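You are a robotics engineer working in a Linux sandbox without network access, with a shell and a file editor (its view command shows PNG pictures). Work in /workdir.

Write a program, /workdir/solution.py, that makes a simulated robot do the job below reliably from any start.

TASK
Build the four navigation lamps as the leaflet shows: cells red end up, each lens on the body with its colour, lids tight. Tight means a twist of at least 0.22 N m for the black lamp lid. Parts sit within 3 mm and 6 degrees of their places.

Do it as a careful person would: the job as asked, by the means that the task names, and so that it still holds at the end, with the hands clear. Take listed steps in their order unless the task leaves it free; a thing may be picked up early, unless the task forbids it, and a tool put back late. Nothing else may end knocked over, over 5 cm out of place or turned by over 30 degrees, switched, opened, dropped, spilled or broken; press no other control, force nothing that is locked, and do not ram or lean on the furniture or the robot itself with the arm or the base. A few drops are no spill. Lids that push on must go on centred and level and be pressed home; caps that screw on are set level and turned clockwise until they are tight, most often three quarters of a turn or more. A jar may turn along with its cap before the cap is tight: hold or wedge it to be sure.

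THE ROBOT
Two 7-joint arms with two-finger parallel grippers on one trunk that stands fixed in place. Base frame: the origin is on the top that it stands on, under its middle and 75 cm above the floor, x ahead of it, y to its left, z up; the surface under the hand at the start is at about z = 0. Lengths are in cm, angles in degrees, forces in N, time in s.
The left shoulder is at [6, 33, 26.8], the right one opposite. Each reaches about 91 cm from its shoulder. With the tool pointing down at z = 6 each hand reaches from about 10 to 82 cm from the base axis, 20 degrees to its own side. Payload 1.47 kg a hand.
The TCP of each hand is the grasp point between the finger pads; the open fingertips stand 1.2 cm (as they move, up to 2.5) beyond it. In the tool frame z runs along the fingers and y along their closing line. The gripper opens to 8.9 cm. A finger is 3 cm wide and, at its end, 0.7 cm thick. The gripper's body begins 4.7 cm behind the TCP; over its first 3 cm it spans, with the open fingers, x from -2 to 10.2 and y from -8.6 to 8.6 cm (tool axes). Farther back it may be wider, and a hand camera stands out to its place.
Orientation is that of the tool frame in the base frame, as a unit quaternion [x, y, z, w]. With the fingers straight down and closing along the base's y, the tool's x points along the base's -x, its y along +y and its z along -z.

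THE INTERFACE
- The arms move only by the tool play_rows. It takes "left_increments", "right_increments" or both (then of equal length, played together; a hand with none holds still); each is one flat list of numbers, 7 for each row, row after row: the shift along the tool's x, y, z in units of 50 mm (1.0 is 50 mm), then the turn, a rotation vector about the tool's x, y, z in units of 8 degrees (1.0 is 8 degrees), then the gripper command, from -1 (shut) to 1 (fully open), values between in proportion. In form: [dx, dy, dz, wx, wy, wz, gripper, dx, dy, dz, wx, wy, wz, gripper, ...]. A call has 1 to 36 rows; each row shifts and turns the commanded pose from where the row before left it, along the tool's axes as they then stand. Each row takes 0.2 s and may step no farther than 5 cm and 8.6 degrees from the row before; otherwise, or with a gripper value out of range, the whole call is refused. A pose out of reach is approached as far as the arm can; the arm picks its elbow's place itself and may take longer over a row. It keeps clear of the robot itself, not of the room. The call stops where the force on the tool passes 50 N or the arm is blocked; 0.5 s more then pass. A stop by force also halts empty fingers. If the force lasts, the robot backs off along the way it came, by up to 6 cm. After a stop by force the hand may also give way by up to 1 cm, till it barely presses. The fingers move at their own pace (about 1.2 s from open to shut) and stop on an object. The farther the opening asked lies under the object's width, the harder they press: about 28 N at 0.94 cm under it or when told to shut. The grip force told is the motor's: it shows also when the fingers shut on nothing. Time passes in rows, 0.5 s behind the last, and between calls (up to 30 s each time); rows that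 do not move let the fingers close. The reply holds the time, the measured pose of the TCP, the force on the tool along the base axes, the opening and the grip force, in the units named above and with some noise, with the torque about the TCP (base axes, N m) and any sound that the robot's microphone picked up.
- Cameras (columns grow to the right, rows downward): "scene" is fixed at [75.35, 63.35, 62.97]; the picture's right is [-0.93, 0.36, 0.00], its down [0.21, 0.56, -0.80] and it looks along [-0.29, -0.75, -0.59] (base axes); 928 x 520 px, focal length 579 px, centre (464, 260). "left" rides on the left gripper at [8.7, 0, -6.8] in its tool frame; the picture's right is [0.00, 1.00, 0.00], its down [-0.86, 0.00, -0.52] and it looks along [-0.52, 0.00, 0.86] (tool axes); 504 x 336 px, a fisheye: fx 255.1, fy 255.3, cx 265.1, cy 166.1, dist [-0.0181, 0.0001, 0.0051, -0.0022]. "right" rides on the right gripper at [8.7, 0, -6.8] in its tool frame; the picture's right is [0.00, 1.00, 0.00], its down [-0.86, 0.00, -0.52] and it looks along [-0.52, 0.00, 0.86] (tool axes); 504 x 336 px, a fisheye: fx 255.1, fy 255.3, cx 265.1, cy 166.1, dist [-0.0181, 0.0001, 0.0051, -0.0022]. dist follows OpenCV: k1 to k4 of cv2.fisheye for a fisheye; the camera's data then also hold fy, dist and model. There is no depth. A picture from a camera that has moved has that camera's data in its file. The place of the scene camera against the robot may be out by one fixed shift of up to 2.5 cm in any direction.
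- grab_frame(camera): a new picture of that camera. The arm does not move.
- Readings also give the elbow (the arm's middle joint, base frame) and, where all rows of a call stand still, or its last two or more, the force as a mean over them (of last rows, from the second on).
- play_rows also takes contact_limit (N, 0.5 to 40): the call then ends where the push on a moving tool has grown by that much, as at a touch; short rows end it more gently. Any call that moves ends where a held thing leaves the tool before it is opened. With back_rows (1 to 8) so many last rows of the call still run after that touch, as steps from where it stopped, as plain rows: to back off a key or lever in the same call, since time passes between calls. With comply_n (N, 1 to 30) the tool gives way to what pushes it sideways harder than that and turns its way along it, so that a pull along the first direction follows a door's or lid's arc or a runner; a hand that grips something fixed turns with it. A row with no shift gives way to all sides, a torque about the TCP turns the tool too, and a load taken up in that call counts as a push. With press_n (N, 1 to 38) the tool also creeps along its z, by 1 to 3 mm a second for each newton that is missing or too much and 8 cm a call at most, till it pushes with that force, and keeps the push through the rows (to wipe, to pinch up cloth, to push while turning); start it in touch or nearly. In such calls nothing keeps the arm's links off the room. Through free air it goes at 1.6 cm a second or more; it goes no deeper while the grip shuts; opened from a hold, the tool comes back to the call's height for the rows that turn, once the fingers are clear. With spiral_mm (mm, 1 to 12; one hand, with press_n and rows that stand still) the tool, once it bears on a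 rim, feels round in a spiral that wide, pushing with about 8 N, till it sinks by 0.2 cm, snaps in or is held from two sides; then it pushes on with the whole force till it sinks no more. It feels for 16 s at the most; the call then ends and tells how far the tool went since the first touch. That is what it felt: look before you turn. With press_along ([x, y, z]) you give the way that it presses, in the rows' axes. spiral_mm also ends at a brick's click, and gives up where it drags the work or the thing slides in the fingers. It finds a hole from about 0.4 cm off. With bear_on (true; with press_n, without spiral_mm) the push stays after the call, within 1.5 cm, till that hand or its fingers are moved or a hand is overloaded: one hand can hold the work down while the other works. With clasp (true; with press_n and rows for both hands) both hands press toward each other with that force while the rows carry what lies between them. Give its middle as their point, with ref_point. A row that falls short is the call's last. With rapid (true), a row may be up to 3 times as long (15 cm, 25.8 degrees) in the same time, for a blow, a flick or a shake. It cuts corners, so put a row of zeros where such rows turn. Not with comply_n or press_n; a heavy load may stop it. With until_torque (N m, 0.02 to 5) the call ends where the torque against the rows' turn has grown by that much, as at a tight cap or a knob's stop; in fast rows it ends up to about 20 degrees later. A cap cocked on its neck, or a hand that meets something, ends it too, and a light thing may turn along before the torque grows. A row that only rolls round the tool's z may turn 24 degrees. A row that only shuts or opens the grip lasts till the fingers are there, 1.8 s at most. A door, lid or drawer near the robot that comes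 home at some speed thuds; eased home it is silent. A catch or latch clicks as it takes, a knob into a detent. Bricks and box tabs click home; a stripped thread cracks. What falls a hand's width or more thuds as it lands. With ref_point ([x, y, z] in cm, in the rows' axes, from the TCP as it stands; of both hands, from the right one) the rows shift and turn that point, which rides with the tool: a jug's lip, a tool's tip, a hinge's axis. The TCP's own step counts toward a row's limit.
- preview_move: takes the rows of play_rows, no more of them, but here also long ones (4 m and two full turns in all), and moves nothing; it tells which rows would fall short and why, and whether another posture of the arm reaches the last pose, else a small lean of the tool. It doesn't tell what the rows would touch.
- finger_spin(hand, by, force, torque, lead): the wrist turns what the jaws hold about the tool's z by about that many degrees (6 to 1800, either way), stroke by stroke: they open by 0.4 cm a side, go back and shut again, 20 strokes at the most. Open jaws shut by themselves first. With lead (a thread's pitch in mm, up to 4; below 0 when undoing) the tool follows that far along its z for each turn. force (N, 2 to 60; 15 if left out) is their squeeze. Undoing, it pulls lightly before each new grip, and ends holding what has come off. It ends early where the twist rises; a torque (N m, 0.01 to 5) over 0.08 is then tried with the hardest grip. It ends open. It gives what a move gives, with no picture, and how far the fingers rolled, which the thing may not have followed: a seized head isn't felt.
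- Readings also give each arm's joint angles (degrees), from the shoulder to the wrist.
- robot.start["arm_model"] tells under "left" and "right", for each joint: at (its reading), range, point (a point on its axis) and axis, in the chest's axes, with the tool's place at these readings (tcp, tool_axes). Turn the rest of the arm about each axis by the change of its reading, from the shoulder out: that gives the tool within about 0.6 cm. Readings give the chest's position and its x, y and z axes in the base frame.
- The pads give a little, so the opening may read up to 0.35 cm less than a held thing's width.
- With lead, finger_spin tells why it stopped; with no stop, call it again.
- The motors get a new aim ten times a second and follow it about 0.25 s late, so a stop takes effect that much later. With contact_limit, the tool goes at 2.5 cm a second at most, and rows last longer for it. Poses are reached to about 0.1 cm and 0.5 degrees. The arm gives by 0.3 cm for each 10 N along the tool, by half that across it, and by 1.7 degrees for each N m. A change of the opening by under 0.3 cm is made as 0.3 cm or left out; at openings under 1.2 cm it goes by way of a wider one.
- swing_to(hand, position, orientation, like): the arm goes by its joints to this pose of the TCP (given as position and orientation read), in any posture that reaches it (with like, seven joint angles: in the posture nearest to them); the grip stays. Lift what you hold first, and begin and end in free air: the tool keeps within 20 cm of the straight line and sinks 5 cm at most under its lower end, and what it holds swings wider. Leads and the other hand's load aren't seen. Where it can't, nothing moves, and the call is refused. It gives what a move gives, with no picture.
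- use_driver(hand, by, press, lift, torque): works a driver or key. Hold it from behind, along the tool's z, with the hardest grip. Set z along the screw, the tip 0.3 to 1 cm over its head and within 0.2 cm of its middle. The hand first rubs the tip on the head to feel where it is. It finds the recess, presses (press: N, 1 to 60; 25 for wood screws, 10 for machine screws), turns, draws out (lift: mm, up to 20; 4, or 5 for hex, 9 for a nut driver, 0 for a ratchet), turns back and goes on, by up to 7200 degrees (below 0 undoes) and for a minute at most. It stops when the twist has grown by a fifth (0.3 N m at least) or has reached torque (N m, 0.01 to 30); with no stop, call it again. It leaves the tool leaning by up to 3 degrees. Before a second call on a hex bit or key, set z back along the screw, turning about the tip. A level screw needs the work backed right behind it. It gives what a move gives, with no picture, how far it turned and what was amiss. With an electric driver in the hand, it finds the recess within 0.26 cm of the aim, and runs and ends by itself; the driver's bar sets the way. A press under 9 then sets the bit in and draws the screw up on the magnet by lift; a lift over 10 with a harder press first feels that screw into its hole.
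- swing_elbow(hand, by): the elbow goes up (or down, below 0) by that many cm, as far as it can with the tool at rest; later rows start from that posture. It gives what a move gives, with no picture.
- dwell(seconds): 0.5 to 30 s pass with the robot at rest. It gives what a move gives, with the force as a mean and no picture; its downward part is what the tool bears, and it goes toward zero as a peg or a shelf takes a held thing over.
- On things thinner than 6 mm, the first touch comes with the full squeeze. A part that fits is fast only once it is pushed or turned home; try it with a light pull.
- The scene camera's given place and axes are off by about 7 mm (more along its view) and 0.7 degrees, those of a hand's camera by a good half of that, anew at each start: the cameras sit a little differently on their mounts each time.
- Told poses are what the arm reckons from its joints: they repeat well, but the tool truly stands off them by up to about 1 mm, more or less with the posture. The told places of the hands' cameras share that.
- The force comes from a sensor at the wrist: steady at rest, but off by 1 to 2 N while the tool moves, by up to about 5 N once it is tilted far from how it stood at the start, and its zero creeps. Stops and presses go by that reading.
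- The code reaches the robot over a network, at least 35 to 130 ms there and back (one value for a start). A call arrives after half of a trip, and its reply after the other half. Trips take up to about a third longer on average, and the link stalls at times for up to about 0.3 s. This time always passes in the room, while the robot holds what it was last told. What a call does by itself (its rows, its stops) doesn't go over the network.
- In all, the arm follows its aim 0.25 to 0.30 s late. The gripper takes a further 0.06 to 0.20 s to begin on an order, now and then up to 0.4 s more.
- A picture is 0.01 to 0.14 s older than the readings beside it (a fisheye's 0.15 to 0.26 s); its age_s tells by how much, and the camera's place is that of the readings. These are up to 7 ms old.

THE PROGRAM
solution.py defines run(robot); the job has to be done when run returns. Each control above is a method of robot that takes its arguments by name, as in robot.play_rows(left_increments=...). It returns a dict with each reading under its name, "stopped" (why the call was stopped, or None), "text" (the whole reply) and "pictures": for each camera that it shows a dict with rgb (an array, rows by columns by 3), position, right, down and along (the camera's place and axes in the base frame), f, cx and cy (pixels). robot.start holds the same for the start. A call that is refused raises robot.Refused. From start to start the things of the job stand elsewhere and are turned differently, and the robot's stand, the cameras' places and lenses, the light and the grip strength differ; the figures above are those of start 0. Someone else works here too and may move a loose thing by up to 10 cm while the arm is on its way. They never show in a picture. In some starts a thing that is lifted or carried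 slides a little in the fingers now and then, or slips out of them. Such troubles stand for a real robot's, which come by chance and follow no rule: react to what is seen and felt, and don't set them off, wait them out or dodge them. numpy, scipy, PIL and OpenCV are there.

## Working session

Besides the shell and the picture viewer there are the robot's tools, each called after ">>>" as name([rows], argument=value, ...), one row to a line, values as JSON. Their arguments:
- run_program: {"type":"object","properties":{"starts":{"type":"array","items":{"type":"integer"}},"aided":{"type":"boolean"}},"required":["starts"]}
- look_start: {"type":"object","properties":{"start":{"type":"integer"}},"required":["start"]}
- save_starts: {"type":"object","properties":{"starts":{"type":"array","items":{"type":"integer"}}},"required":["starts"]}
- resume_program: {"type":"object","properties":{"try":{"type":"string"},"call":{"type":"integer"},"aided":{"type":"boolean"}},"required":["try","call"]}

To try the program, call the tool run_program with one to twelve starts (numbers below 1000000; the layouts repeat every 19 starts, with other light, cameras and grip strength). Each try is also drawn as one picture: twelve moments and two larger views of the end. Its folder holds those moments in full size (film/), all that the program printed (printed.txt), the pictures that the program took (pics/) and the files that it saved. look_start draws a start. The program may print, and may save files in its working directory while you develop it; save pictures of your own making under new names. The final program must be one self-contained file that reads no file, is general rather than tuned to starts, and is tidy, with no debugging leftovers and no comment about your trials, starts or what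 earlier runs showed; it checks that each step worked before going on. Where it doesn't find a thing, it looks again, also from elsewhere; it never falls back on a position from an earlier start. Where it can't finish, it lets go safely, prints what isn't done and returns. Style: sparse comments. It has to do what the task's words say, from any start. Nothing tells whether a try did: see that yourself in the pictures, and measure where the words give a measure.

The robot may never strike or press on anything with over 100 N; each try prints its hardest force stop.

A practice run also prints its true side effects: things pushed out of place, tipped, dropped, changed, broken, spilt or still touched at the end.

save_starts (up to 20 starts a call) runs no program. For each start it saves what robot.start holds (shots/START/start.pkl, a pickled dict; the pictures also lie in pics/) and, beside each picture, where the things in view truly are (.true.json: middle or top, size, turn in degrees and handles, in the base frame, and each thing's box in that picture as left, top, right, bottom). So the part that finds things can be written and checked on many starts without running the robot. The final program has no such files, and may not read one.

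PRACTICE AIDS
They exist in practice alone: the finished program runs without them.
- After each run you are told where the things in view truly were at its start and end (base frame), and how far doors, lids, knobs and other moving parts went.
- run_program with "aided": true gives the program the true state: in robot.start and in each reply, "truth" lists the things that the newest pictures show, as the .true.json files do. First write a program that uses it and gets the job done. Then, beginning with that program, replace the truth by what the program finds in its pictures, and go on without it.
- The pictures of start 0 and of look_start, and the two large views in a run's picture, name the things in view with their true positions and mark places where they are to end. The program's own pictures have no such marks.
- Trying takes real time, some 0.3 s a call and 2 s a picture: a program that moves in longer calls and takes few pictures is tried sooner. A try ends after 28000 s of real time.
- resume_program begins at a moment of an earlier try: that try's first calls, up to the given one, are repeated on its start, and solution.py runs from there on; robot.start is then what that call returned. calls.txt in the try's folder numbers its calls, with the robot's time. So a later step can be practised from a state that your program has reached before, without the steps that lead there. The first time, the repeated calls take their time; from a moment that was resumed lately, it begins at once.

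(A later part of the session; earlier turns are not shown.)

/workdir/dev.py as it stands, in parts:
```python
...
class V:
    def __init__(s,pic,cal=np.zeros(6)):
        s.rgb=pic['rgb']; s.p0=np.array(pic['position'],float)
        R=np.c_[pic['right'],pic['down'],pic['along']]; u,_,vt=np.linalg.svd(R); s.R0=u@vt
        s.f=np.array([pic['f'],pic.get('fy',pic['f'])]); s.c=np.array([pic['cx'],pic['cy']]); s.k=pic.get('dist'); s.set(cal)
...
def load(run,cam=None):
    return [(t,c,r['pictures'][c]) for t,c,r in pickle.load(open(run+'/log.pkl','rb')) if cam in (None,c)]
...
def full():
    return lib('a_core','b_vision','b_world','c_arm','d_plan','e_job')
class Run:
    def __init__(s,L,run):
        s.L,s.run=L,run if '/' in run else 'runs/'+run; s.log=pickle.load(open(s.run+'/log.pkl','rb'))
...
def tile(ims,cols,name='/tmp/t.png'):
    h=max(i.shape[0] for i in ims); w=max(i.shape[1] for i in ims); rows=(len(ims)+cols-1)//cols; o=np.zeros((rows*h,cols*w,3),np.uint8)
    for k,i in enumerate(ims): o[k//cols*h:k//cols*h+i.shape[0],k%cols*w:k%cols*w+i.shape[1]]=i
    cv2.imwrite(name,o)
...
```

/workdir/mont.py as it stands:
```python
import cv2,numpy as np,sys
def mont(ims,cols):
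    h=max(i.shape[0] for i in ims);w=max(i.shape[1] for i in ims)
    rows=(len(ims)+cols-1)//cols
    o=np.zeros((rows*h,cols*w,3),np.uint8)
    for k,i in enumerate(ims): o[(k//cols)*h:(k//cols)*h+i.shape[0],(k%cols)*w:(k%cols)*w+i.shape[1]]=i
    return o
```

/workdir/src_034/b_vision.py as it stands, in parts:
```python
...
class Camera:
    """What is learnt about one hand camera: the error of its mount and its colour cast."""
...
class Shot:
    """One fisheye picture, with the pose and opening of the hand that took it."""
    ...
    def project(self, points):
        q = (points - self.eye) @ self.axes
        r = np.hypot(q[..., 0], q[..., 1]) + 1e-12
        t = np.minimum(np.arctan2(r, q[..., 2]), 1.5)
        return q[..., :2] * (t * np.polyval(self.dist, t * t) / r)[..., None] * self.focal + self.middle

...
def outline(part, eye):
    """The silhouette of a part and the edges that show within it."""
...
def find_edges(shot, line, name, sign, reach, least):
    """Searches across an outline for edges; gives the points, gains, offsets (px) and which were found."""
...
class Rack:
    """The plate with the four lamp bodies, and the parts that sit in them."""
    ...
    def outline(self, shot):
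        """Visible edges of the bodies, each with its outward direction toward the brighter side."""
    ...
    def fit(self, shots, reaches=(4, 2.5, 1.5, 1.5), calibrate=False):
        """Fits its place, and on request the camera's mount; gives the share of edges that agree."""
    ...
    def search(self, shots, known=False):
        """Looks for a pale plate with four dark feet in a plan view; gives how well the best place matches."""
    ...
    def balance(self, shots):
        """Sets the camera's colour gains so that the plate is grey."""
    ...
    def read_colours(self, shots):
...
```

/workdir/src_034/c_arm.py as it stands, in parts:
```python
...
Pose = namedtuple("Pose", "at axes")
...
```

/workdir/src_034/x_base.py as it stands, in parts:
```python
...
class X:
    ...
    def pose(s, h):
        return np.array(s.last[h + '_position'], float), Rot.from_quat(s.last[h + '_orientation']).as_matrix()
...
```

>>> run_program(starts=[300,301,302,303,304,305,306,307,308,309,310,311])

```text
start 300: the program ran to its end; ended at 893 s after 510 calls; force stops 0; side effects: none; picture: runs/034_start300/film.png
truly, at the start (base frame, cm): lamp rack middle [49.7, 2.1, 5.5], turned 88.0 degrees; blue cell middle [55.0, -31.5, 3.4], turned 90.0 degrees; blue cell middle [55.0, -26.5, 3.4], turned 90.0 degrees; blue cell middle [55.0, -21.5, 3.4], turned 90.0 degrees; blue cell middle [55.0, -16.5, 3.4], turned 90.0 degrees; blue cell middle [50.0, -31.5, 3.4], turned 90.0 degrees; blue cell middle [50.0, -26.5, 3.4], turned 90.0 degrees; blue cell middle [50.0, -21.5, 3.4], turned 90.0 degrees; blue cell middle [44.3, -14.9, 3.4], turned 5.0 degrees; white led ring middle [44.2, -29.0, 1.6], turned 90.0 degrees; white led ring middle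 [44.2, -19.0, 1.6], turned 90.0 degrees; white led ring middle [35.6, -18.8, 1.6], turned -63.0 degrees; white led ring middle [27.4, -29.2, 0.7], turned -152.0 degrees; yellow lens middle [46.5, 30.0, 3.2], turned 90.0 degrees; white lens middle [28.5, 32.5, 2.3], turned 91.0 degrees; red lens middle [38.0, 30.0, 3.2], turned 90.0 degrees
truly, at the end (base frame, cm): lamp rack middle [49.6, 2.1, 5.5], turned 88.0 degrees; yellow lens middle [43.9, -3.7, 7.5], turned 45.0 degrees; white lens middle [44.3, 8.2, 7.5], turned 61.0 degrees; red lens middle [53.9, -4.1, 7.5], turned 60.0 degrees; green lens middle [54.3, 7.9, 7.5], turned 75.0 degrees; black lamp lid middle [53.9, -4.0, 10.7], turned 143.0 degrees; black lamp lid middle [44.3, 8.3, 10.7], turned 147.0 degrees; black lamp lid middle [43.9, -3.7, 10.7], turned -118.0 degrees; black lamp lid middle [54.3, 8.0, 10.7], turned -180.0 degrees; lens board middle [47.5, 30.0, 0.5], turned 90.0 degrees; cell board middle [47.5, -24.0, 1.3], turned 90.0 degrees; spark plug block middle [37.6, 69.5, 1.5], turned 0.0 degrees; plug tester hood middle [13.2, 80.0, 12.7], turned to -0.0 degrees (shut 0.0, open 100.0)
truly, parts that move: plug tester hood turns from 0 (shut) to 100 (open) degrees: -0 at the start, -0 to -0 on the way, -0 at the end
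All four lamps are built.

start 301: the program ran to its end; ended at 208 s after 118 calls; force stops 0; side effects: none; picture: runs/034_start301/film.png
truly, at the start (base frame, cm): lamp rack middle [51.0, -13.0, 5.5], turned 88.0 degrees; blue cell middle [55.0, -46.5, 3.4], turned 90.0 degrees; blue cell middle [55.0, -41.5, 3.4], turned 90.0 degrees; blue cell middle [55.0, -36.5, 3.4], turned 90.0 degrees; blue cell middle [55.0, -31.5, 3.4], turned 90.0 degrees; blue cell middle [50.0, -46.5, 3.4], turned 90.0 degrees; blue cell middle [50.0, -41.5, 3.4], turned 90.0 degrees; blue cell middle [50.0, -36.5, 3.4], turned 90.0 degrees; blue cell middle [43.1, -27.6, 3.4], turned -139.0 degrees; white led ring middle [44.2, -44.0, 1.6], turned 90.0 degrees; white led ring middle [44.2, -34.0, 1.6], turned 90.0 degrees; white led ring middle [27.7, -41.1, 0.7], turned 54.0 degrees; white led ring middle [31.7, -31.3, 0.7], turned 82.0 degrees; yellow lens middle [46.5, 15.0, 3.2], turned 90.0 degrees; white lens middle [26.4, 21.6, 2.3], turned -108.0 degrees; red lens middle [38.0, 15.0, 3.2], turned 90.0 degrees
truly, at the end (base frame, cm): lamp rack middle [51.0, -13.0, 5.5], turned 88.0 degrees; blue cell middle [55.0, -46.5, 3.4], turned 90.0 degrees; blue cell middle [55.0, -41.5, 3.4], turned 90.0 degrees; blue cell middle [55.0, -36.5, 3.4], turned 90.0 degrees; blue cell middle [55.0, -31.5, 3.4], turned 90.0 degrees; blue cell middle [50.0, -46.5, 3.4], turned 90.0 degrees; blue cell middle [50.0, -41.5, 3.4], turned 90.0 degrees; blue cell middle [50.0, -36.5, 3.4], turned 90.0 degrees; blue cell middle [43.1, -27.6, 3.4], turned -139.0 degrees; white led ring middle [44.2, -44.0, 1.6], turned 90.0 degrees; white led ring middle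 [44.2, -34.0, 1.6], turned 90.0 degrees; white led ring middle [27.7, -41.1, 0.7], turned 54.0 degrees; white led ring middle [31.7, -31.3, 0.7], turned 82.0 degrees; yellow lens middle [46.5, 15.0, 3.2], turned 90.0 degrees; white lens middle [26.4, 21.6, 2.3], turned -108.0 degrees; red lens middle [38.0, 15.0, 3.2], turned 90.0 degrees
Stopped: the rack was not found
Not fitted: 8 x cell, 4 x ring, 4 x lens, 4 x lid

start 302: the program ran to its end; ended at 946 s after 511 calls; force stops 0; side effects: none; picture: runs/034_start302/film.png
truly, at the start (base frame, cm): lamp rack middle [56.5, -8.0, 5.5], turned 87.0 degrees; blue cell middle [70.9, -32.7, 2.5], turned 15.0 degrees; blue cell middle [68.4, -28.6, 2.5], turned -165.0 degrees; blue cell middle [60.0, -31.5, 3.4], turned 90.0 degrees; blue cell middle [60.0, -26.5, 3.4], turned 90.0 degrees; blue cell middle [55.0, -41.5, 3.4], turned 90.0 degrees; blue cell middle [55.0, -36.5, 3.4], turned 90.0 degrees; blue cell middle [55.0, -31.5, 3.4], turned 90.0 degrees; blue cell middle [55.0, -26.5, 3.4], turned 90.0 degrees; white led ring middle [49.2, -39.0, 1.6], turned 90.0 degrees; white led ring middle [49.2, -29.0, 1.6], turned 90.0 degrees; white led ring middle [34.8, -43.0, 0.7], turned -66.0 degrees; white led ring middle [40.3, -23.4, 1.6], turned 37.0 degrees; yellow lens middle [51.5, 20.0, 3.2], turned 90.0 degrees; white lens middle [43.0, 11.2, 3.2], turned 90.0 degrees; red lens middle [43.0, 20.0, 3.2], turned 90.0 degrees
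truly, at the end (base frame, cm): lamp rack middle [56.5, -8.0, 5.5], turned 87.0 degrees; yellow lens middle [50.7, -13.7, 7.5], turned 60.0 degrees; white lens middle [51.3, -1.8, 7.5], turned 90.0 degrees; red lens middle [60.6, -14.2, 7.5], turned -44.0 degrees; green lens middle [61.3, -2.3, 7.5], turned 90.0 degrees; black lamp lid middle [60.7, -14.2, 10.7], turned 145.0 degrees; black lamp lid middle [51.3, -1.7, 10.7], turned 158.0 degrees; black lamp lid middle [50.7, -13.7, 10.7], turned -138.0 degrees; black lamp lid middle [61.3, -2.2, 10.7], turned 163.0 degrees; used spark plug middle [39.0, 59.5, 4.5], turned 0.0 degrees; used spark plug middle [42.6, 59.5, 4.5], turned 0.0 degrees; spark plug block middle [42.6, 59.5, 1.5], turned 0.0 degrees; plug tester hood middle [18.2, 70.0, 12.7], turned to -0.0 degrees (shut 0.0, open 100.0); cell board middle [52.5, -34.0, 1.3], turned 90.0 degrees; spark plug tester test key middle [26.6, 72.2, 5.0], slid to -0.0 (shut 0.0, open 0.2); spark plug tester middle [20.5, 70.0, 6.8], turned 90.0 degrees
truly, parts that move: plug tester hood turns from 0 (shut) to 100 (open) degrees: -0 at the start, -0 to -0 on the way, -0 at the end; spark plug tester test key slides from 0 (shut) to 2 (open) mm: -0 at the start, -0 to -0 on the way, -0 at the end
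All four lamps are built.

start 303: the program ran to its end; ended at 911 s after 509 calls; force stops 0; side effects: none; picture: runs/034_start303/film.png
truly, at the start (base frame, cm): lamp rack middle [49.0, -2.8, 5.5], turned 90.0 degrees; blue cell middle [55.0, -36.5, 3.4], turned 90.0 degrees; blue cell middle [55.0, -31.5, 3.4], turned 90.0 degrees; blue cell middle [55.0, -26.5, 3.4], turned 90.0 degrees; blue cell middle [59.5, -21.4, 3.4], turned 113.0 degrees; blue cell middle [50.0, -36.5, 3.4], turned 90.0 degrees; blue cell middle [50.0, -31.5, 3.4], turned 90.0 degrees; blue cell middle [50.0, -26.5, 3.4], turned 90.0 degrees; blue cell middle [50.0, -21.5, 3.4], turned 90.0 degrees; white led ring middle [44.2, -34.0, 1.6], turned 90.0 degrees; white led ring middle [45.9, -20.7, 1.6], turned -171.0 degrees; white led ring middle [28.4, -39.3, 0.7], turned 82.0 degrees; white led ring middle [26.8, -30.5, 0.7], turned -51.0 degrees; yellow lens middle [46.5, 25.0, 3.2], turned 90.0 degrees; white lens middle [38.0, 16.2, 3.2], turned 90.0 degrees; red lens middle [38.0, 25.0, 3.2], turned 90.0 degrees
truly, at the end (base frame, cm): lamp rack middle [49.0, -2.7, 5.5], turned 89.0 degrees; yellow lens middle [43.4, -8.7, 7.5], turned 59.0 degrees; white lens middle [43.5, 3.3, 7.5], turned 75.0 degrees; red lens middle [53.4, -8.7, 7.5], turned 59.0 degrees; green lens middle [53.5, 3.2, 7.5], turned 91.0 degrees; black lamp lid middle [53.4, -8.8, 10.7], turned 157.0 degrees; black lamp lid middle [43.4, -8.7, 10.7], turned 145.0 degrees; black lamp lid middle [43.5, 3.3, 10.7], turned -99.0 degrees; black lamp lid middle [53.5, 3.2, 10.7], turned -176.0 degrees; used spark plug middle [34.0, 64.5, 4.5], turned 0.0 degrees; used spark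 plug middle [37.6, 64.5, 4.5], turned 0.0 degrees; cell board middle [47.5, -29.0, 1.3], turned 90.0 degrees; spark plug block middle [37.6, 64.5, 1.5], turned 0.0 degrees; lens board middle [47.5, 25.0, 0.5], turned 90.0 degrees; plug tester hood middle [13.2, 75.0, 12.7], turned to -0.0 degrees (shut 0.0, open 100.0); spark plug tester test key middle [21.6, 77.2, 5.0], slid to -0.0 (shut 0.0, open 0.2)
truly, parts that move: plug tester hood turns from 0 (shut) to 100 (open) degrees: -0 at the start, -0 to -0 on the way, -0 at the end; spark plug tester test key slides from 0 (shut) to 2 (open) mm: -0 at the start, -0 to -0 on the way, -0 at the end
All four lamps are built.

start 304: the program ran to its end; ended at 910 s after 506 calls; force stops 0; side effects: none; picture: runs/034_start304/film.png
truly, at the start (base frame, cm): lamp rack middle [49.6, -6.2, 5.5], turned -179.0 degrees; blue cell middle [55.0, -41.5, 3.4], turned 90.0 degrees; blue cell middle [55.0, -36.5, 3.4], turned 90.0 degrees; blue cell middle [55.0, -31.5, 3.4], turned 90.0 degrees; blue cell middle [55.0, -26.5, 3.4], turned 90.0 degrees; blue cell middle [50.0, -41.5, 3.4], turned 90.0 degrees; blue cell middle [50.0, -36.5, 3.4], turned 90.0 degrees; blue cell middle [50.0, -31.5, 3.4], turned 90.0 degrees; blue cell middle [50.0, -26.5, 3.4], turned 90.0 degrees; white led ring middle [44.2, -39.0, 1.6], turned 90.0 degrees; white led ring middle [44.3, -23.5, 1.6], turned -142.0 degrees; white led ring middle [33.5, -27.7, 1.2], turned 97.0 degrees; white led ring middle [36.2, -21.0, 1.2], turned 167.0 degrees; yellow lens middle [46.5, 20.0, 3.2], turned 90.0 degrees; white lens middle [27.7, 25.8, 2.3], turned -89.0 degrees; red lens middle [38.0, 20.0, 3.2],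 turned 90.0 degrees
truly, at the end (base frame, cm): lamp rack middle [49.6, -6.2, 5.5], turned -179.0 degrees; yellow lens middle [55.7, -11.7, 7.5], turned 60.0 degrees; white lens middle [43.7, -11.8, 7.5], turned -118.0 degrees; red lens middle [55.5, -1.7, 7.5], turned 74.0 degrees; green lens middle [43.5, -1.8, 7.5], turned 75.0 degrees; black lamp lid middle [55.5, -1.6, 10.7], turned 166.0 degrees; black lamp lid middle [55.7, -11.6, 10.7], turned 166.0 degrees; black lamp lid middle [43.7, -11.8, 10.7], turned -80.0 degrees; black lamp lid middle [43.5, -1.8, 10.7], turned 167.0 degrees; used spark plug middle [34.0, 59.5, 4.5], turned 0.0 degrees; spark plug block middle [37.6, 59.5, 1.5], turned 0.0 degrees; cell board middle [47.5, -34.0, 1.3], turned 90.0 degrees; plug tester hood middle [13.2, 70.0, 12.7], turned to -0.0 degrees (shut 0.0, open 100.0); lens board middle [47.5, 20.0, 0.5], turned 90.0 degrees; spark plug tester test key middle [21.6, 72.2, 5.0], slid to -0.0 (shut 0.0, open 0.2); spark plug tester middle [15.5, 70.0, 6.8], turned 90.0 degrees
truly, parts that move: plug tester hood turns from 0 (shut) to 100 (open) degrees: -0 at the start, -0 to -0 on the way, -0 at the end; spark plug tester test key slides from 0 (shut) to 2 (open) mm: -0 at the start, -0 to -0 on the way, -0 at the end
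All four lamps are built.

start 305: the program ran to its end; ended at 930 s after 490 calls; force stops 0; side effects: none; picture: runs/034_start305/film.png
truly, at the start (base frame, cm): lamp rack middle [58.2, 2.8, 5.5], turned 94.0 degrees; blue cell middle [60.0, -31.5, 3.4], turned 90.0 degrees; blue cell middle [60.0, -26.5, 3.4], turned 90.0 degrees; blue cell middle [60.0, -21.5, 3.4], turned 90.0 degrees; blue cell middle [62.9, -13.2, 3.4], turned -131.0 degrees; blue cell middle [55.0, -31.5, 3.4], turned 90.0 degrees; blue cell middle [55.0, -26.5, 3.4], turned 90.0 degrees; blue cell middle [55.0, -21.5, 3.4], turned 90.0 degrees; blue cell middle [49.0, -13.0, 3.4], turned 95.0 degrees; white led ring middle [49.2, -29.0, 1.6], turned 90.0 degrees; white led ring middle [49.2, -19.0, 1.6], turned 90.0 degrees; white led ring middle [34.6, -24.7, 0.7], turned -30.0 degrees; white led ring middle [42.7, -19.0, 1.6], turned 90.0 degrees; yellow lens middle [51.5, 30.0, 3.2], turned 90.0 degrees; white lens middle [41.0, 21.3, 3.2], turned -6.0 degrees; red lens middle [34.4, 28.9, 2.3], turned -98.0 degrees
truly, at the end (base frame, cm): lamp rack middle [58.1, 2.8, 5.5], turned 94.0 degrees; yellow lens middle [53.0, -3.5, 7.5], turned 60.0 degrees; white lens middle [52.3, 8.4, 7.5], turned -21.0 degrees; red lens middle [63.1, -2.9, 7.5], turned -24.0 degrees; green lens middle [62.2, 9.1, 7.5], turned 160.0 degrees; black lamp lid middle [62.2, 9.1, 10.7], turned 152.0 degrees; black lamp lid middle [53.1, -3.6, 10.7], turned 139.0 degrees; black lamp lid middle [52.2, 8.4, 10.7], turned 6.0 degrees; black lamp lid middle [63.1, -2.8, 10.7], turned 165.0 degrees; lens board middle [52.5, 30.0, 0.5], turned 90.0 degrees; used spark plug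 middle [42.6, 69.5, 4.5], turned 0.0 degrees; cell board middle [52.5, -24.0, 1.3], turned 90.0 degrees; spark plug block middle [42.6, 69.5, 1.5], turned 0.0 degrees; plug tester hood middle [18.2, 80.0, 12.7], turned to -0.0 degrees (shut 0.0, open 100.0); lamp leaflet middle [24.5, 2.5, 13.3], turned 90.0 degrees
truly, parts that move: plug tester hood turns from 0 (shut) to 100 (open) degrees: -0 at the start, -0 to -0 on the way, -0 at the end
All four lamps are built.

start 306: the program ran to its end; ended at 982 s after 547 calls; force stops 0; side effects: none; picture: runs/034_start306/film.png
truly, at the start (base frame, cm): lamp rack middle [55.0, -3.2, 5.5], turned 89.0 degrees; blue cell middle [60.0, -36.5, 3.4], turned 90.0 degrees; blue cell middle [60.0, -31.5, 3.4], turned 90.0 degrees; blue cell middle [60.0, -26.5, 3.4], turned 90.0 degrees; blue cell middle [60.0, -21.5, 3.4], turned 90.0 degrees; blue cell middle [55.0, -36.5, 3.4], turned 90.0 degrees; blue cell middle [55.0, -31.5, 3.4], turned 90.0 degrees; blue cell middle [55.0, -26.5, 3.4], turned 90.0 degrees; blue cell middle [55.0, -21.5, 3.4], turned 90.0 degrees; white led ring middle [49.2, -34.0, 1.6], turned 90.0 degrees; white led ring middle [49.2, -24.0, 1.6], turned 90.0 degrees; white led ring middle [33.4, -40.1, 0.7], turned -14.0 degrees; white led ring middle [38.4, -18.5, 1.2], turned -23.0 degrees; yellow lens middle [51.5, 25.0, 3.2], turned 90.0 degrees; white lens middle [43.0, 16.2, 3.2], turned 90.0 degrees; red lens middle [43.0, 25.0, 3.2], turned 90.0 degrees
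truly, at the end (base frame, cm): lamp rack middle [55.0, -3.2, 5.5], turned 89.0 degrees; yellow lens middle [49.3, -9.1, 7.5], turned 60.0 degrees; white lens middle [49.7, 3.0, 7.5], turned 90.0 degrees; red lens middle [59.4, -9.4, 7.5], turned 165.0 degrees; green lens middle [59.7, 2.6, 7.5], turned -135.0 degrees; black lamp lid middle [59.6, 2.7, 10.7], turned 170.0 degrees; black lamp lid middle [49.6, 2.9, 10.7], turned 159.0 degrees; black lamp lid middle [59.4, -9.3, 10.7], turned 143.0 degrees; black lamp lid middle [49.4, -9.1, 10.7], turned 149.0 degrees; used spark plug middle [39.0, 64.5, 4.5], turned 0.0 degrees; used spark plug middle [42.6, 64.5, 4.5], turned 0.0 degrees; spark plug block middle [42.6, 64.5, 1.5], turned 0.0 degrees; cell board middle [52.5, -29.0, 1.3], turned 90.0 degrees; lens board middle [52.5, 25.0, 0.5], turned 90.0 degrees; plug tester hood middle [18.2, 75.0, 12.7], turned to -0.0 degrees (shut 0.0, open 100.0); spark plug tester test key middle [26.6, 77.2, 5.0], slid to -0.0 (shut 0.0, open 0.2)
truly, parts that move: plug tester hood turns from 0 (shut) to 100 (open) degrees: -0 at the start, -0 to -0 on the way, -0 at the end; spark plug tester test key slides from 0 (shut) to 2 (open) mm: -0 at the start, -0 to -0 on the way, -0 at the end
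All four lamps are built.

start 307: the program ran to its end; ended at 997 s after 554 calls; force stops 0; side effects: none; picture: runs/034_start307/film.png
truly, at the start (base frame, cm): lamp rack middle [52.8, -1.8, 5.5], turned 88.0 degrees; blue cell middle [55.0, -36.5, 3.4], turned 90.0 degrees; blue cell middle [55.0, -31.5, 3.4], turned 90.0 degrees; blue cell middle [55.0, -26.5, 3.4], turned 90.0 degrees; blue cell middle [55.0, -21.5, 3.4], turned 90.0 degrees; blue cell middle [50.0, -36.5, 3.4], turned 90.0 degrees; blue cell middle [50.0, -31.5, 3.4], turned 90.0 degrees; blue cell middle [50.0, -26.5, 3.4], turned 90.0 degrees; blue cell middle [50.0, -21.5, 3.4], turned 90.0 degrees; white led ring middle [44.2, -34.0, 1.6], turned 90.0 degrees; white led ring middle [43.4, -19.5, 1.6], turned 73.0 degrees; white led ring middle [28.9, -36.4, 0.7], turned -84.0 degrees; white led ring middle [33.6, -20.6, 1.3], turned 65.0 degrees; yellow lens middle [46.5, 25.0, 3.2], turned 90.0 degrees; white lens middle [38.0, 16.2, 3.2], turned 90.0 degrees; red lens middle [25.3, 25.5, 2.3], turned -120.0 degrees
truly, at the end (base frame, cm): lamp rack middle [52.7, -1.7, 5.5], turned 88.0 degrees; yellow lens middle [47.1, -7.6, 7.5], turned 60.0 degrees; white lens middle [47.4, 4.4, 7.5], turned 90.0 degrees; red lens middle [57.0, -7.9, 7.5], turned -60.0 degrees; green lens middle [57.4, 4.2, 7.5], turned 75.0 degrees; black lamp lid middle [57.1, -7.8, 10.7], turned 167.0 degrees; black lamp lid middle [57.4, 4.2, 10.7], turned 159.0 degrees; black lamp lid middle [47.4, 4.4, 10.7], turned 169.0 degrees; black lamp lid middle [47.1, -7.6, 10.7], turned -145.0 degrees; used spark plug middle [34.0, 64.5, 4.5], turned 0.0 degrees; cell board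 middle [47.5, -29.0, 1.3], turned 90.0 degrees; spark plug block middle [37.6, 64.5, 1.5], turned 0.0 degrees; lens board middle [47.5, 25.0, 0.5], turned 90.0 degrees; plug tester hood middle [13.2, 75.0, 12.7], turned to -0.0 degrees (shut 0.0, open 100.0); spark plug tester test key middle [21.6, 77.2, 5.0], slid to -0.0 (shut 0.0, open 0.2); spark plug tester middle [15.5, 75.0, 6.8], turned 90.0 degrees
truly, parts that move: plug tester hood turns from 0 (shut) to 100 (open) degrees: -0 at the start, -0 to -0 on the way, -0 at the end; spark plug tester test key slides from 0 (shut) to 2 (open) mm: -0 at the start, -0 to -0 on the way, -0 at the end
All four lamps are built.

start 308: the program ran to its end; ended at 957 s after 499 calls; force stops 0; side effects: none; picture: runs/034_start308/film.png
truly, at the start (base frame, cm): lamp rack middle [56.7, -2.5, 5.5], turned 88.0 degrees; blue cell middle [69.6, -33.0, 2.5], turned 88.0 degrees; blue cell middle [70.6, -28.2, 2.5], turned 76.0 degrees; blue cell middle [66.5, -24.4, 2.5], turned -45.0 degrees; blue cell middle [59.5, -21.9, 3.4], turned 90.0 degrees; blue cell middle [54.5, -36.8, 3.4], turned 90.0 degrees; blue cell middle [54.5, -31.8, 3.4], turned 90.0 degrees; blue cell middle [54.5, -26.8, 3.4], turned 90.0 degrees; blue cell middle [54.5, -21.8, 3.4], turned 90.0 degrees; white led ring middle [48.7, -34.3, 1.6], turned 90.0 degrees; white led ring middle [49.5, -21.1, 1.6], turned 99.0 degrees; white led ring middle [30.8, -28.3, 0.7], turned 57.0 degrees; white led ring middle [42.0, -21.2, 1.6], turned 17.0 degrees; yellow lens middle [51.0, 24.7, 3.2], turned 90.0 degrees; white lens middle [42.5, 15.9, 3.2], turned 90.0 degrees; red lens middle [42.5, 24.7, 3.2], turned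 90.0 degrees
truly, at the end (base frame, cm): lamp rack middle [56.7, -2.5, 5.5], turned 88.0 degrees; yellow lens middle [51.0, -8.3, 7.5], turned 59.0 degrees; white lens middle [51.4, 3.6, 7.5], turned 90.0 degrees; red lens middle [61.0, -8.6, 7.5], turned -180.0 degrees; green lens middle [61.4, 3.3, 7.5], turned 75.0 degrees; black lamp lid middle [50.9, -8.3, 10.7], turned -162.0 degrees; black lamp lid middle [51.4, 3.7, 10.7], turned 152.0 degrees; black lamp lid middle [60.9, -8.7, 10.7], turned -97.0 degrees; black lamp lid middle [61.4, 3.3, 10.7], turned -174.0 degrees; spark plug block middle [42.6, 64.5, 1.5], turned 0.0 degrees; cell board middle [52.0, -29.3, 1.3], turned 90.0 degrees; lens board middle [52.0, 24.7, 0.5], turned 90.0 degrees; plug tester hood middle [18.2, 75.0, 12.7], turned to -0.0 degrees (shut 0.0, open 100.0); spark plug tester test key middle [26.6, 77.2, 5.0], slid to -0.0 (shut 0.0, open 0.2); spark plug tester middle [20.5, 75.0, 6.8], turned 90.0 degrees; lamp leaflet middle [26.3, 1.7, 13.3], turned 91.0 degrees
truly, parts that move: plug tester hood turns from 0 (shut) to 100 (open) degrees: -0 at the start, -0 to -0 on the way, -0 at the end; spark plug tester test key slides from 0 (shut) to 2 (open) mm: -0 at the start, -0 to -0 on the way, -0 at the end
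All four lamps are built.

start 309: the program ran to its end; ended at 931 s after 518 calls; force stops 0; side effects: none; picture: runs/034_start309/film.png
truly, at the start (base frame, cm): lamp rack middle [57.6, 7.2, 5.5], turned -177.0 degrees; blue cell middle [69.7, -17.6, 2.5], turned -164.0 degrees; blue cell middle [60.0, -21.5, 3.4], turned 90.0 degrees; blue cell middle [66.6, -18.8, 2.5], turned -79.0 degrees; blue cell middle [60.0, -11.5, 3.4], turned 90.0 degrees; blue cell middle [55.0, -26.5, 3.4], turned 90.0 degrees; blue cell middle [55.0, -21.5, 3.4], turned 90.0 degrees; blue cell middle [55.0, -16.5, 3.4], turned 90.0 degrees; blue cell middle [55.0, -11.5, 3.4], turned 90.0 degrees; white led ring middle [49.2, -24.0, 1.6], turned 90.0 degrees; white led ring middle [49.2, -10.8, 1.6], turned 141.0 degrees; white led ring middle [42.7, -24.0, 1.6], turned 90.0 degrees; white led ring middle [33.8, -25.8, 0.7], turned 80.0 degrees; yellow lens middle [51.5, 35.0, 3.2], turned 90.0 degrees; white lens middle [40.1, 24.2, 3.2], turned 77.0 degrees; red lens middle [20.8, 35.5, 2.3], turned -58.0 degrees
truly, at the end (base frame, cm): lamp rack middle [57.6, 7.2, 5.5], turned -177.0 degrees; yellow lens middle [63.8, 2.0, 7.5], turned 60.0 degrees; white lens middle [51.9, 1.4, 7.5], turned 62.0 degrees; red lens middle [63.3, 11.9, 7.5], turned -28.0 degrees; green lens middle [51.3, 11.4, 7.5], turned 75.0 degrees; black lamp lid middle [51.3, 11.4, 10.7], turned 161.0 degrees; black lamp lid middle [51.8, 1.4, 10.7], turned 147.0 degrees; black lamp lid middle [63.8, 2.0, 10.7], turned -179.0 degrees; black lamp lid middle [63.3, 12.0, 10.7], turned 156.0 degrees; lens board middle [52.5, 35.0, 0.5], turned 90.0 degrees; lamp leaflet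 middle [24.2, 7.1, 13.3], turned 89.0 degrees; used spark plug middle [39.0, 74.5, 4.5], turned 0.0 degrees; cell board middle [52.5, -19.0, 1.3], turned 90.0 degrees; used spark plug middle [42.6, 74.5, 4.5], turned 0.0 degrees; spark plug block middle [42.6, 74.5, 1.5], turned 0.0 degrees; trolling motor tiller middle [34.4, -81.3, 5.6], turned to -35.0 degrees (shut -35.0, open 35.0)
truly, parts that move: trolling motor tiller turns from -35 (shut) to 35 (open) degrees: -35 at the start, -35 to -35 on the way, -35 at the end
All four lamps are built.

start 310: the program ran to its end; ended at 935 s after 523 calls; force stops 0; side effects: none; picture: runs/034_start310/film.png
truly, at the start (base frame, cm): lamp rack middle [56.5, 3.2, 5.5], turned 92.0 degrees; blue cell middle [60.0, -31.5, 3.4], turned 90.0 degrees; blue cell middle [60.0, -26.5, 3.4], turned 90.0 degrees; blue cell middle [69.4, -21.8, 2.5], turned -153.0 degrees; blue cell middle [60.0, -16.5, 3.4], turned 90.0 degrees; blue cell middle [55.0, -31.5, 3.4], turned 90.0 degrees; blue cell middle [55.0, -26.5, 3.4], turned 90.0 degrees; blue cell middle [55.0, -21.5, 3.4], turned 90.0 degrees; blue cell middle [55.0, -16.5, 3.4], turned 90.0 degrees; white led ring middle [49.2, -29.0, 1.6], turned 90.0 degrees; white led ring middle [49.2, -19.0, 1.6], turned 90.0 degrees; white led ring middle [34.1, -30.9, 0.7], turned -3.0 degrees; white led ring middle [40.2, -12.8, 1.6], turned 85.0 degrees; yellow lens middle [51.5, 30.0, 3.2], turned 90.0 degrees; white lens middle [43.0, 21.2, 3.2], turned 90.0 degrees; red lens middle [43.0, 30.0, 3.2], turned 90.0 degrees
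truly, at the end (base frame, cm): lamp rack middle [56.5, 3.3, 5.5], turned 92.0 degrees; yellow lens middle [51.2, -3.0, 7.5], turned 60.0 degrees; white lens middle [50.7, 9.1, 7.5], turned 75.0 degrees; red lens middle [61.2, -2.6, 7.5], turned 60.0 degrees; green lens middle [60.8, 9.4, 7.5], turned 75.0 degrees; black lamp lid middle [50.8, 9.0, 10.7], turned -177.0 degrees; black lamp lid middle [51.2, -2.9, 10.7], turned 160.0 degrees; black lamp lid middle [60.8, 9.4, 10.7], turned -180.0 degrees; black lamp lid middle [61.2, -2.6, 10.7], turned 151.0 degrees; lens board middle [52.5, 30.0, 0.5], turned 90.0 degrees; used spark plug middle [39.0, 69.5, 4.5], turned 0.0 degrees; used spark plug middle [42.6, 69.5, 4.5], turned 0.0 degrees; cell board middle [52.5, -24.0, 1.3], turned 90.0 degrees; spark plug block middle [42.6, 69.5, 1.5], turned 0.0 degrees; lamp leaflet middle [26.1, -4.8, 13.3], turned 90.0 degrees; plug tester hood middle [18.2, 80.0, 12.7], turned to -0.0 degrees (shut 0.0, open 100.0)
truly, parts that move: plug tester hood turns from 0 (shut) to 100 (open) degrees: -0 at the start, -0 to -0 on the way, -0 at the end
All four lamps are built.

start 311: the program ran to its end; ended at 928 s after 511 calls; force stops 0; side effects: none; picture: runs/034_start311/film.png
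truly, at the start (base frame, cm): lamp rack middle [57.2, -7.3, 5.5], turned 90.0 degrees; blue cell middle [60.0, -41.5, 3.4], turned 90.0 degrees; blue cell middle [60.0, -36.5, 3.4], turned 90.0 degrees; blue cell middle [60.0, -31.5, 3.4], turned 90.0 degrees; blue cell middle [60.0, -26.5, 3.4], turned 90.0 degrees; blue cell middle [55.0, -41.5, 3.4], turned 90.0 degrees; blue cell middle [55.0, -36.5, 3.4], turned 90.0 degrees; blue cell middle [55.0, -31.5, 3.4], turned 90.0 degrees; blue cell middle [58.1, -22.4, 3.4], turned 85.0 degrees; white led ring middle [49.2, -39.0, 1.6], turned 90.0 degrees; white led ring middle [49.2, -29.0, 1.6], turned 90.0 degrees; white led ring middle [42.7, -39.0, 1.6], turned 90.0 degrees; white led ring middle [38.4, -27.1, 1.2], turned -36.0 degrees; yellow lens middle [51.5, 20.0, 3.2], turned 90.0 degrees; white lens middle [40.3, 13.6, 3.2], turned 176.0 degrees; red lens middle [27.5, 28.5, 2.3], turned 53.0 degrees
truly, at the end (base frame, cm): lamp rack middle [57.1, -7.3, 5.5], turned 90.0 degrees; yellow lens middle [51.6, -13.3, 7.5], turned 60.0 degrees; white lens middle [51.6, -1.2, 7.5], turned 176.0 degrees; red lens middle [61.6, -13.3, 7.5], turned -111.0 degrees; green lens middle [61.6, -1.2, 7.5], turned 91.0 degrees; black lamp lid middle [51.6, -1.3, 10.7], turned 147.0 degrees; black lamp lid middle [51.6, -13.3, 10.7], turned 171.0 degrees; black lamp lid middle [61.6, -1.3, 10.7], turned 111.0 degrees; black lamp lid middle [61.6, -13.3, 10.7], turned 153.0 degrees; spark plug block middle [42.6, 59.5, 1.5], turned 0.0 degrees; plug tester hood middle [18.2, 70.0, 12.7], turned to -0.0 degrees (shut 0.0, open 100.0); cell board middle [52.5, -34.0, 1.3], turned 90.0 degrees; spark plug tester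 test key middle [26.6, 72.2, 5.0], slid to -0.0 (shut 0.0, open 0.2); spark plug tester middle [20.5, 70.0, 6.8], turned 90.0 degrees; lamp leaflet middle [24.5, -7.5, 13.3], turned 90.0 degrees; lens board middle [52.5, 20.0, 0.5], turned 90.0 degrees
truly, parts that move: plug tester hood turns from 0 (shut) to 100 (open) degrees: -0 at the start, -0 to -0 on the way, -0 at the end; spark plug tester test key slides from 0 (shut) to 2 (open) mm: -0 at the start, -0 to -0 on the way, -0 at the end
All four lamps are built.
```

```bash
cd /workdir; ls runs/034_start301/pics | grep png | tr '\n' ' '; cut -c1-110 runs/034_start301/calls.txt | head -8; cat dev.py
```

```text
000_left.png 000_right.png 000_scene.png 010_right.png 012_right.png 015_right.png 017_right.png 020_right.png 022_right.png 025_right.png 027_right.png 030_right.png 032_right.png 037_right.png 045_left.png 047_left.png 050_left.png 052_left.png 055_left.png 057_left.png 060_left.png 062_left.png 065_left.png 067_left.png 070_left.png 076_left.png 080_left.png 086_left.png 088_left.png 091_left.png 093_left.png 095_left.png 098_left.png 100_left.png 102_left.png 105_left.png 111_left.png 115_left.png 120_left.png 122_left.png 124_left.png 127_left.png 129_left.png 131_left.png 134_left.png 136_left.png 138_left.png 1 1.0 s play_rows
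2 1.9 s swing_to
3 3.3 s swing_to
4 9.3 s play_rows
5 10.2 s play_rows
6 11.3 s swing_to
7 17.4 s play_rows
8 17.5 s grab_frame
import numpy as np, cv2, pickle
from scipy.spatial.transform import Rotation as Rot
from mont import mont
class V:
    def __init__(s,pic,cal=np.zeros(6)):
        s.rgb=pic['rgb']; s.p0=np.array(pic['position'],float)
        R=np.c_[pic['right'],pic['down'],pic['along']]; u,_,vt=np.linalg.svd(R); s.R0=u@vt
        s.f=np.array([pic['f'],pic.get('fy',pic['f'])]); s.c=np.array([pic['cx'],pic['cy']]); s.k=pic.get('dist'); s.set(cal)
    def set(s,cal):
        s.p=s.p0+s.R0@cal[:3]; s.R=s.R0@Rot.from_rotvec(cal[3:6]).as_matrix()
    def proj(s,P):
        q=(P-s.p)@s.R
        if s.k is None: return q[...,:2]/q[...,2:]*s.f+s.c
        r=np.hypot(q[...,0],q[...,1])+1e-12; t=np.arctan2(r,q[...,2]); t2=t*t; k=s.k
        d=t*(1+t2*(k[0]+t2*(k[1]+t2*(k[2]+t2*k[3]))))
        return q[...,:2]*(d/r)[...,None]*s.f+s.c
    def ortho(s,x0,x1,y0,y1,z,res=20):
        X,Y=np.meshgrid(np.arange(x0,x1,1/res),np.arange(y0,y1,1/res),indexing='ij')
        uv=s.proj(np.stack([X,Y,np.full_like(X,z)],-1)).astype(np.float32)
        return cv2.remap(s.rgb,uv[...,0],uv[...,1],cv2.INTER_CUBIC)
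def load(run,cam=None):
    return [(t,c,r['pictures'][c]) for t,c,r in pickle.load(open(run+'/log.pkl','rb')) if cam in (None,c)]
from scipy.optimize import least_squares
from scipy.ndimage import gaussian_filter1d
def samp(img,uv):
    sh=uv.shape[:-1]; uv=uv.reshape(-1,1,2).astype(np.float32)
    from scipy.ndimage import map_coordinates
    return map_coordinates(img,[uv[:,0,1],uv[:,0,0]],order=1,mode='nearest').reshape(sh)
def edge(v,img,P,T,O,reach,sign):
    uv=v.proj(P); t=v.proj(P+.01*T)-uv; n=np.c_[t[:,1],-t[:,0]]; n/=np.linalg.norm(n,axis=1)[:,None]+1e-12
    n*=np.sign(((v.proj(P+.01*O)-uv)*n).sum(1))[:,None]
    s=np.arange(-reach-2,reach+2.01,.25)
    pr=samp(img,uv[:,None]+s[None,:,None]*n[:,None]); g=gaussian_filter1d(pr,2.5,axis=1,order=1)*4
    g=np.abs(g) if sign==0 else g*sign
    k=8+np.argmax(g[:,8:-8],1); i=np.arange(len(k))
    a,b,c=g[i,k-1],g[i,k],g[i,k+1]; ok=(b>a)&(b>c)
    d=s[k]+.25*np.clip(.5*(a-c)/(a-2*b+c-1e-9),-1,1)
    ok&=(uv[:,0]>30)&(uv[:,0]<498)&(uv[:,1]>4)&(uv[:,1]<210)
    return uv+d[:,None]*n,n,b*ok
def circ(c,r,n=24):
    a=np.arange(n)*2*np.pi/n; o=np.c_[np.cos(a),np.sin(a),0*a]
    return c+r*o,np.c_[-o[:,1],o[:,0],0*a],o
def lib(*files):
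    import types,sys
    m=types.ModuleType('L'); sys.modules['L']=m
    exec(compile(''.join(open('src/'+f+'.py').read() for f in files),'lib','exec'),m.__dict__); return m
def shots_from(L,run,cam,camera,tags=None,w=8.9):
    Rc=np.c_[[0,1,0],[-.8562,0,-.5168],[-.5168,0,.8562]]; o=[]
    for t,c,p in load(run,cam):
        if tags is None or t in tags:
            v=V(p); R=v.R0@Rc.T; s=L.Shot(p,camera,(v.p0-R@[8.65,0,-6.75],R),w); s.tag=t; o.append(s)
    return o
def survey(L,run):
    log=pickle.load(open(run+'/log.pkl','rb')); cams={'left':L.Camera(),'right':L.Camera()}; out={'left':[],'right':[]}
    for e in log:
        s=L.Shot(e['pic'],cams[e['side']],e['pose'],e['w']); s.tag=e['tag']; s.truth=e.get('truth'); out[e['side']].append(s)
    return out
def draw(L,s,parts=(),scale=1,col=(0,255,255)):
    im=cv2.resize(np.ascontiguousarray(s.raw[...,::-1]).astype(np.uint8),None,fx=scale,fy=scale,interpolation=cv2.INTER_CUBIC)
    for p in parts:
        ln=L.outline(p,s.eye)
        for u,v in (s.project(ln[0])+.5)*scale-.5:
            if 0<=u<im.shape[1] and 0<=v<im.shape[0]: im[int(round(v))%im.shape[0],int(round(u))%im.shape[1]]=col
    return im
def calibrated(L,run):
    S=survey(L,run); racks={}
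    for side,sh in S.items():
        r=L.Rack(); r.search([s for s in sh if s.tag=='survey']); R=[s for s in sh if s.tag=='rack']
        r.balance(R); r.fit(R+[sh[5]],(8,6,4,3,2,1.5,1.5),True); r.read_colours(R); racks[side]=r
    return S,racks
def crop(L,s,p,parts=None,size=4.2,out=250):
    c=s.project(p.centre); h=size*s.focal[0]/np.linalg.norm(p.centre-s.eye); k=out/(2*h)
    M=np.array([[k,0,out/2-k*c[0]],[0,k,out/2-k*c[1]]])
    im=cv2.warpAffine(np.ascontiguousarray(s.raw[...,::-1]).astype(np.uint8),M,(out,out),flags=cv2.INTER_CUBIC)
    im=(255*(im/255.)**.75).astype(np.uint8)
    for q in ([p] if parts is None else parts):
        for u in s.project(L.outline(q,s.eye)[0]):
            u=M@np.r_[u,1]; cv2.circle(im,(int(u[0]*8),int(u[1]*8)),6,(255,0,255) if q.colour!='red' else (0,255,0),-1,cv2.LINE_AA,3)
    return im
def cached(L,run):
    S=survey(L,run); c=pickle.load(open(run+'/cal.pkl','rb')); racks={}
    for k in S:
        C=S[k][0].camera; r=racks[k]=L.Rack(); C.shift,C.twist,C.gains,r.origin,r.yaw,r.colours=c[k]
    return S,racks
def full():
    return lib('a_core','b_vision','b_world','c_arm','d_plan','e_job')
class Run:
    def __init__(s,L,run):
        s.L,s.run=L,run if '/' in run else 'runs/'+run; s.log=pickle.load(open(s.run+'/log.pkl','rb'))
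    def shot(s,n):
        L,e=s.L,s.log[n]; pic=dict(e['pic']); pic['rgb']=cv2.imread(sorted(__import__('glob').glob(s.run+'/pics/*.png'),key=lambda f:int(f.split('/')[-1].split('_')[0]))[-len(s.log):][n])[...,::-1]
        c=L.Camera(); c.shift,c.twist,c.gains=e['cam']; sh=L.Shot(pic,c,L.Pose(*e['pose']),e['w']); sh.e=e; sh.n=n
        sh.held=e['held'] and L.Part.make(*e['held']); sh.load=sh.held and sh.held.to_world(sh.pose); return sh
    def bench(s,n):
        L,e=s.L,s.log[n]; b=L.Bench([]); r=b.rack; r.origin,r.yaw,r.colours,r.filled=e['rack']; r.filled=dict(r.filled)
        b.parts=[L.Part.make(*p) for p in e['parts']]; b.ground=np.load(s.run+'/ground.npy'); return b
    def img(s,n):
        return np.ascontiguousarray(s.shot(n).raw[...,::-1]).astype(np.uint8)
def tile(ims,cols,name='/tmp/t.png'):
    h=max(i.shape[0] for i in ims); w=max(i.shape[1] for i in ims); rows=(len(ims)+cols-1)//cols; o=np.zeros((rows*h,cols*w,3),np.uint8)
    for k,i in enumerate(ims): o[k//cols*h:k//cols*h+i.shape[0],k%cols*w:k%cols*w+i.shape[1]]=i
    cv2.imwrite(name,o)
def label(im,t):
    cv2.putText(im,str(t),(4,14),0,.5,(0,255,255),1,cv2.LINE_AA); return im
```

View /workdir/runs/034_start301/film.png

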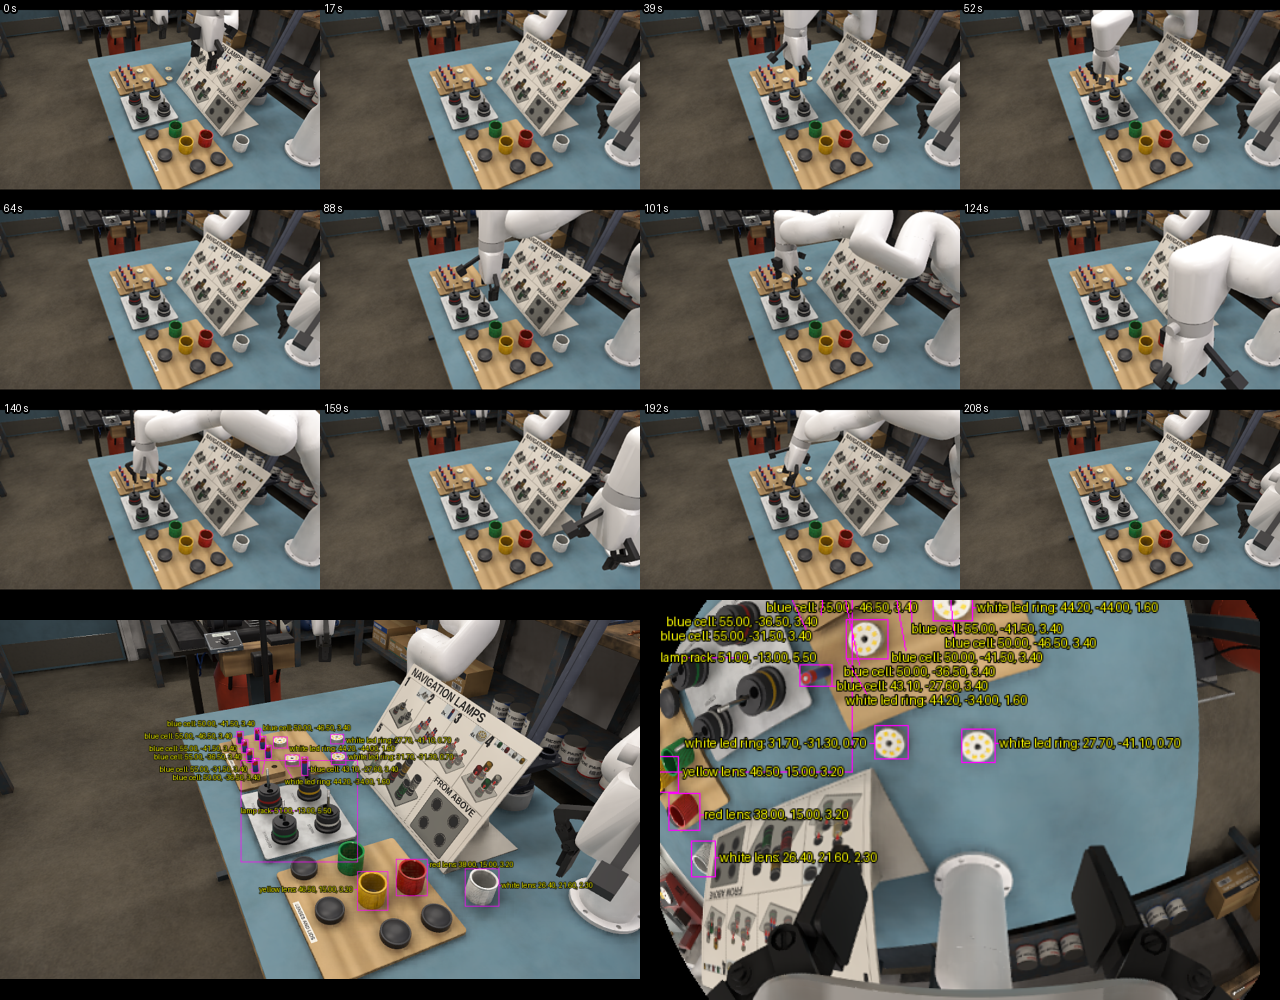

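```bash
cd /workdir && cat > rp.py <<'E'
import glob,json,cv2,numpy as np,dev
Rc=np.c_[[0,1,0],[-.8562,0,-.5168],[-.5168,0,.8562]]
def shots(L,run,side,cam,w=8.9):
    o=[]
    for f in sorted(glob.glob('runs/%s/pics/*_%s.png'%(run,side)),key=lambda f:int(f.split('/')[-1].split('_')[0]))[1:]:
        p=json.load(open(f[:-3]+'json')); p['rgb']=cv2.imread(f)[...,::-1]
        v=dev.V(p); R=v.R0@Rc.T; s=L.Shot(p,cam,L.Pose(v.p0-R@[8.65,0,-6.75],R),w); s.name=f.split('/')[-1][:3]; o.append(s)
    return o
E
python - <<'E'
import dev,rp,numpy as np,cv2
L=dev.full(); np.set_printoptions(precision=2,suppress=True)
r=L.Rack(); cr=L.Camera(); S=rp.shots(L,'034_start301','right',cr)
print('search',r.search(S[:7]),r.origin,r.yaw); r.balance(S[7:11]); print(r.fit(S[7:11]+S[6:7],(8,6,4,3,2,1.5,1.5),True),r.origin,r.yaw,cr.shift,cr.gains); r.read_colours(S[7:11])
cl=L.Camera(); S=rp.shots(L,'034_start301','left',cl); print(len(S))
ims=[]
for k in range(3):
    cl.__init__(); W=S[11*k:11*k+7]; C=S[11*k+7:11*k+11]
    print('search',r.search(W,True),r.origin,r.yaw)
    if not C: break
    r.balance(C); print(' fit',r.fit(C+W[-1:],(8,6,4,3,2,1.5,1.5),True),r.origin,r.yaw,cl.shift,np.degrees(cv2.Rodrigues(cl.twist)[0].ravel()),cl.gains)
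    for s in C+W[-1:]:
        ln=r.outline(s); p,g,off,ok=L.find_edges(s,ln,'value',1,1.5,2.5); print('  ',s.name,s.pose.at,len(ok),ok.mean().round(2),((abs(off)<.7)&ok).mean().round(2),np.median(off[ok]).round(2))
        if k==0:
            im=cv2.resize(np.ascontiguousarray(s.raw[...,::-1]).astype(np.uint8),None,fx=1.3,fy=1.3,interpolation=cv2.INTER_CUBIC)
            for (u,v),o,d in zip((s.project(p)+.5)*1.3-.5,ok,off): cv2.circle(im,(int(u+.5),int(v+.5)),1,(0,255,0) if o and abs(d)<.7 else (0,0,255),-1)
            ims.append(im)
dev.tile(ims[:4],2)
E
```

```text
search 0.7791637778282166 [ 50.5 -13.    0. ] 87.0
0.9377749842866122 [ 50.61 -12.92   0.  ] 88.07774078536883 [ 0.25  0.26 -0.45] [0.98 1.   1.02]
33
search 0.6155081987380981 [ 51. -14.   0.] 87.0
 fit 0.2520274485339988 [ 50.8  -13.62  -0.16] 87.25769042484498 [0.48 0.06 0.38] [ 0.46 -0.96 -0.04] [1.   1.   1.02]
   062 [ 50.95 -13.85  15.38] 330 0.32 0.12 0.21
   065 [ 50.92 -13.86  16.88] 313 0.4 0.16 -0.23
   067 [ 51.   -13.92  15.86] 288 0.37 0.19 0.12
   070 [ 50.95 -13.87  15.34] 333 0.34 0.15 0.04
   060 [49.97  6.11 23.83] 337 0.89 0.62 0.11
search 0.6194241046905518 [ 51. -14.   0.] 87.0
 fit 0.28004956629491945 [ 50.81 -13.45  -0.5 ] 87.50388645832223 [ 0.43 -0.15  0.93] [ 0.22 -0.56  0.06] [1.   1.   1.02]
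   098 [ 50.87 -13.95  15.48] 320 0.42 0.16 -0.22
   100 [ 50.87 -13.94  17.01] 318 0.45 0.18 0.14
   102 [ 50.94 -13.94  16.  ] 286 0.36 0.14 -0.12
   105 [ 50.88 -13.92  15.53] 337 0.32 0.15 0.13
   095 [49.97  6.09 23.92] 353 0.96 0.71 0.06
search 0.5815120935440063 [ 50.5 -14.    0. ] 87.0
 fit 0.45697522816166886 [ 50.33 -13.31   0.52] 87.20170963322701 [ 0.2  -0.03  0.45] [-0.54 -0.38  0.72] [0.99 1.   1.02]
   131 [ 50.43 -13.96  15.41] 314 0.26 0.12 -0.02
   134 [ 50.39 -13.99  16.94] 320 0.57 0.23 -0.22
   136 [ 50.39 -13.98  15.91] 291 0.96 0.91 0.08
   138 [ 50.39 -13.99  15.46] 330 0.34 0.16 0.13
   129 [49.99  6.05 23.95] 278 0.99 0.97 -0.01
```

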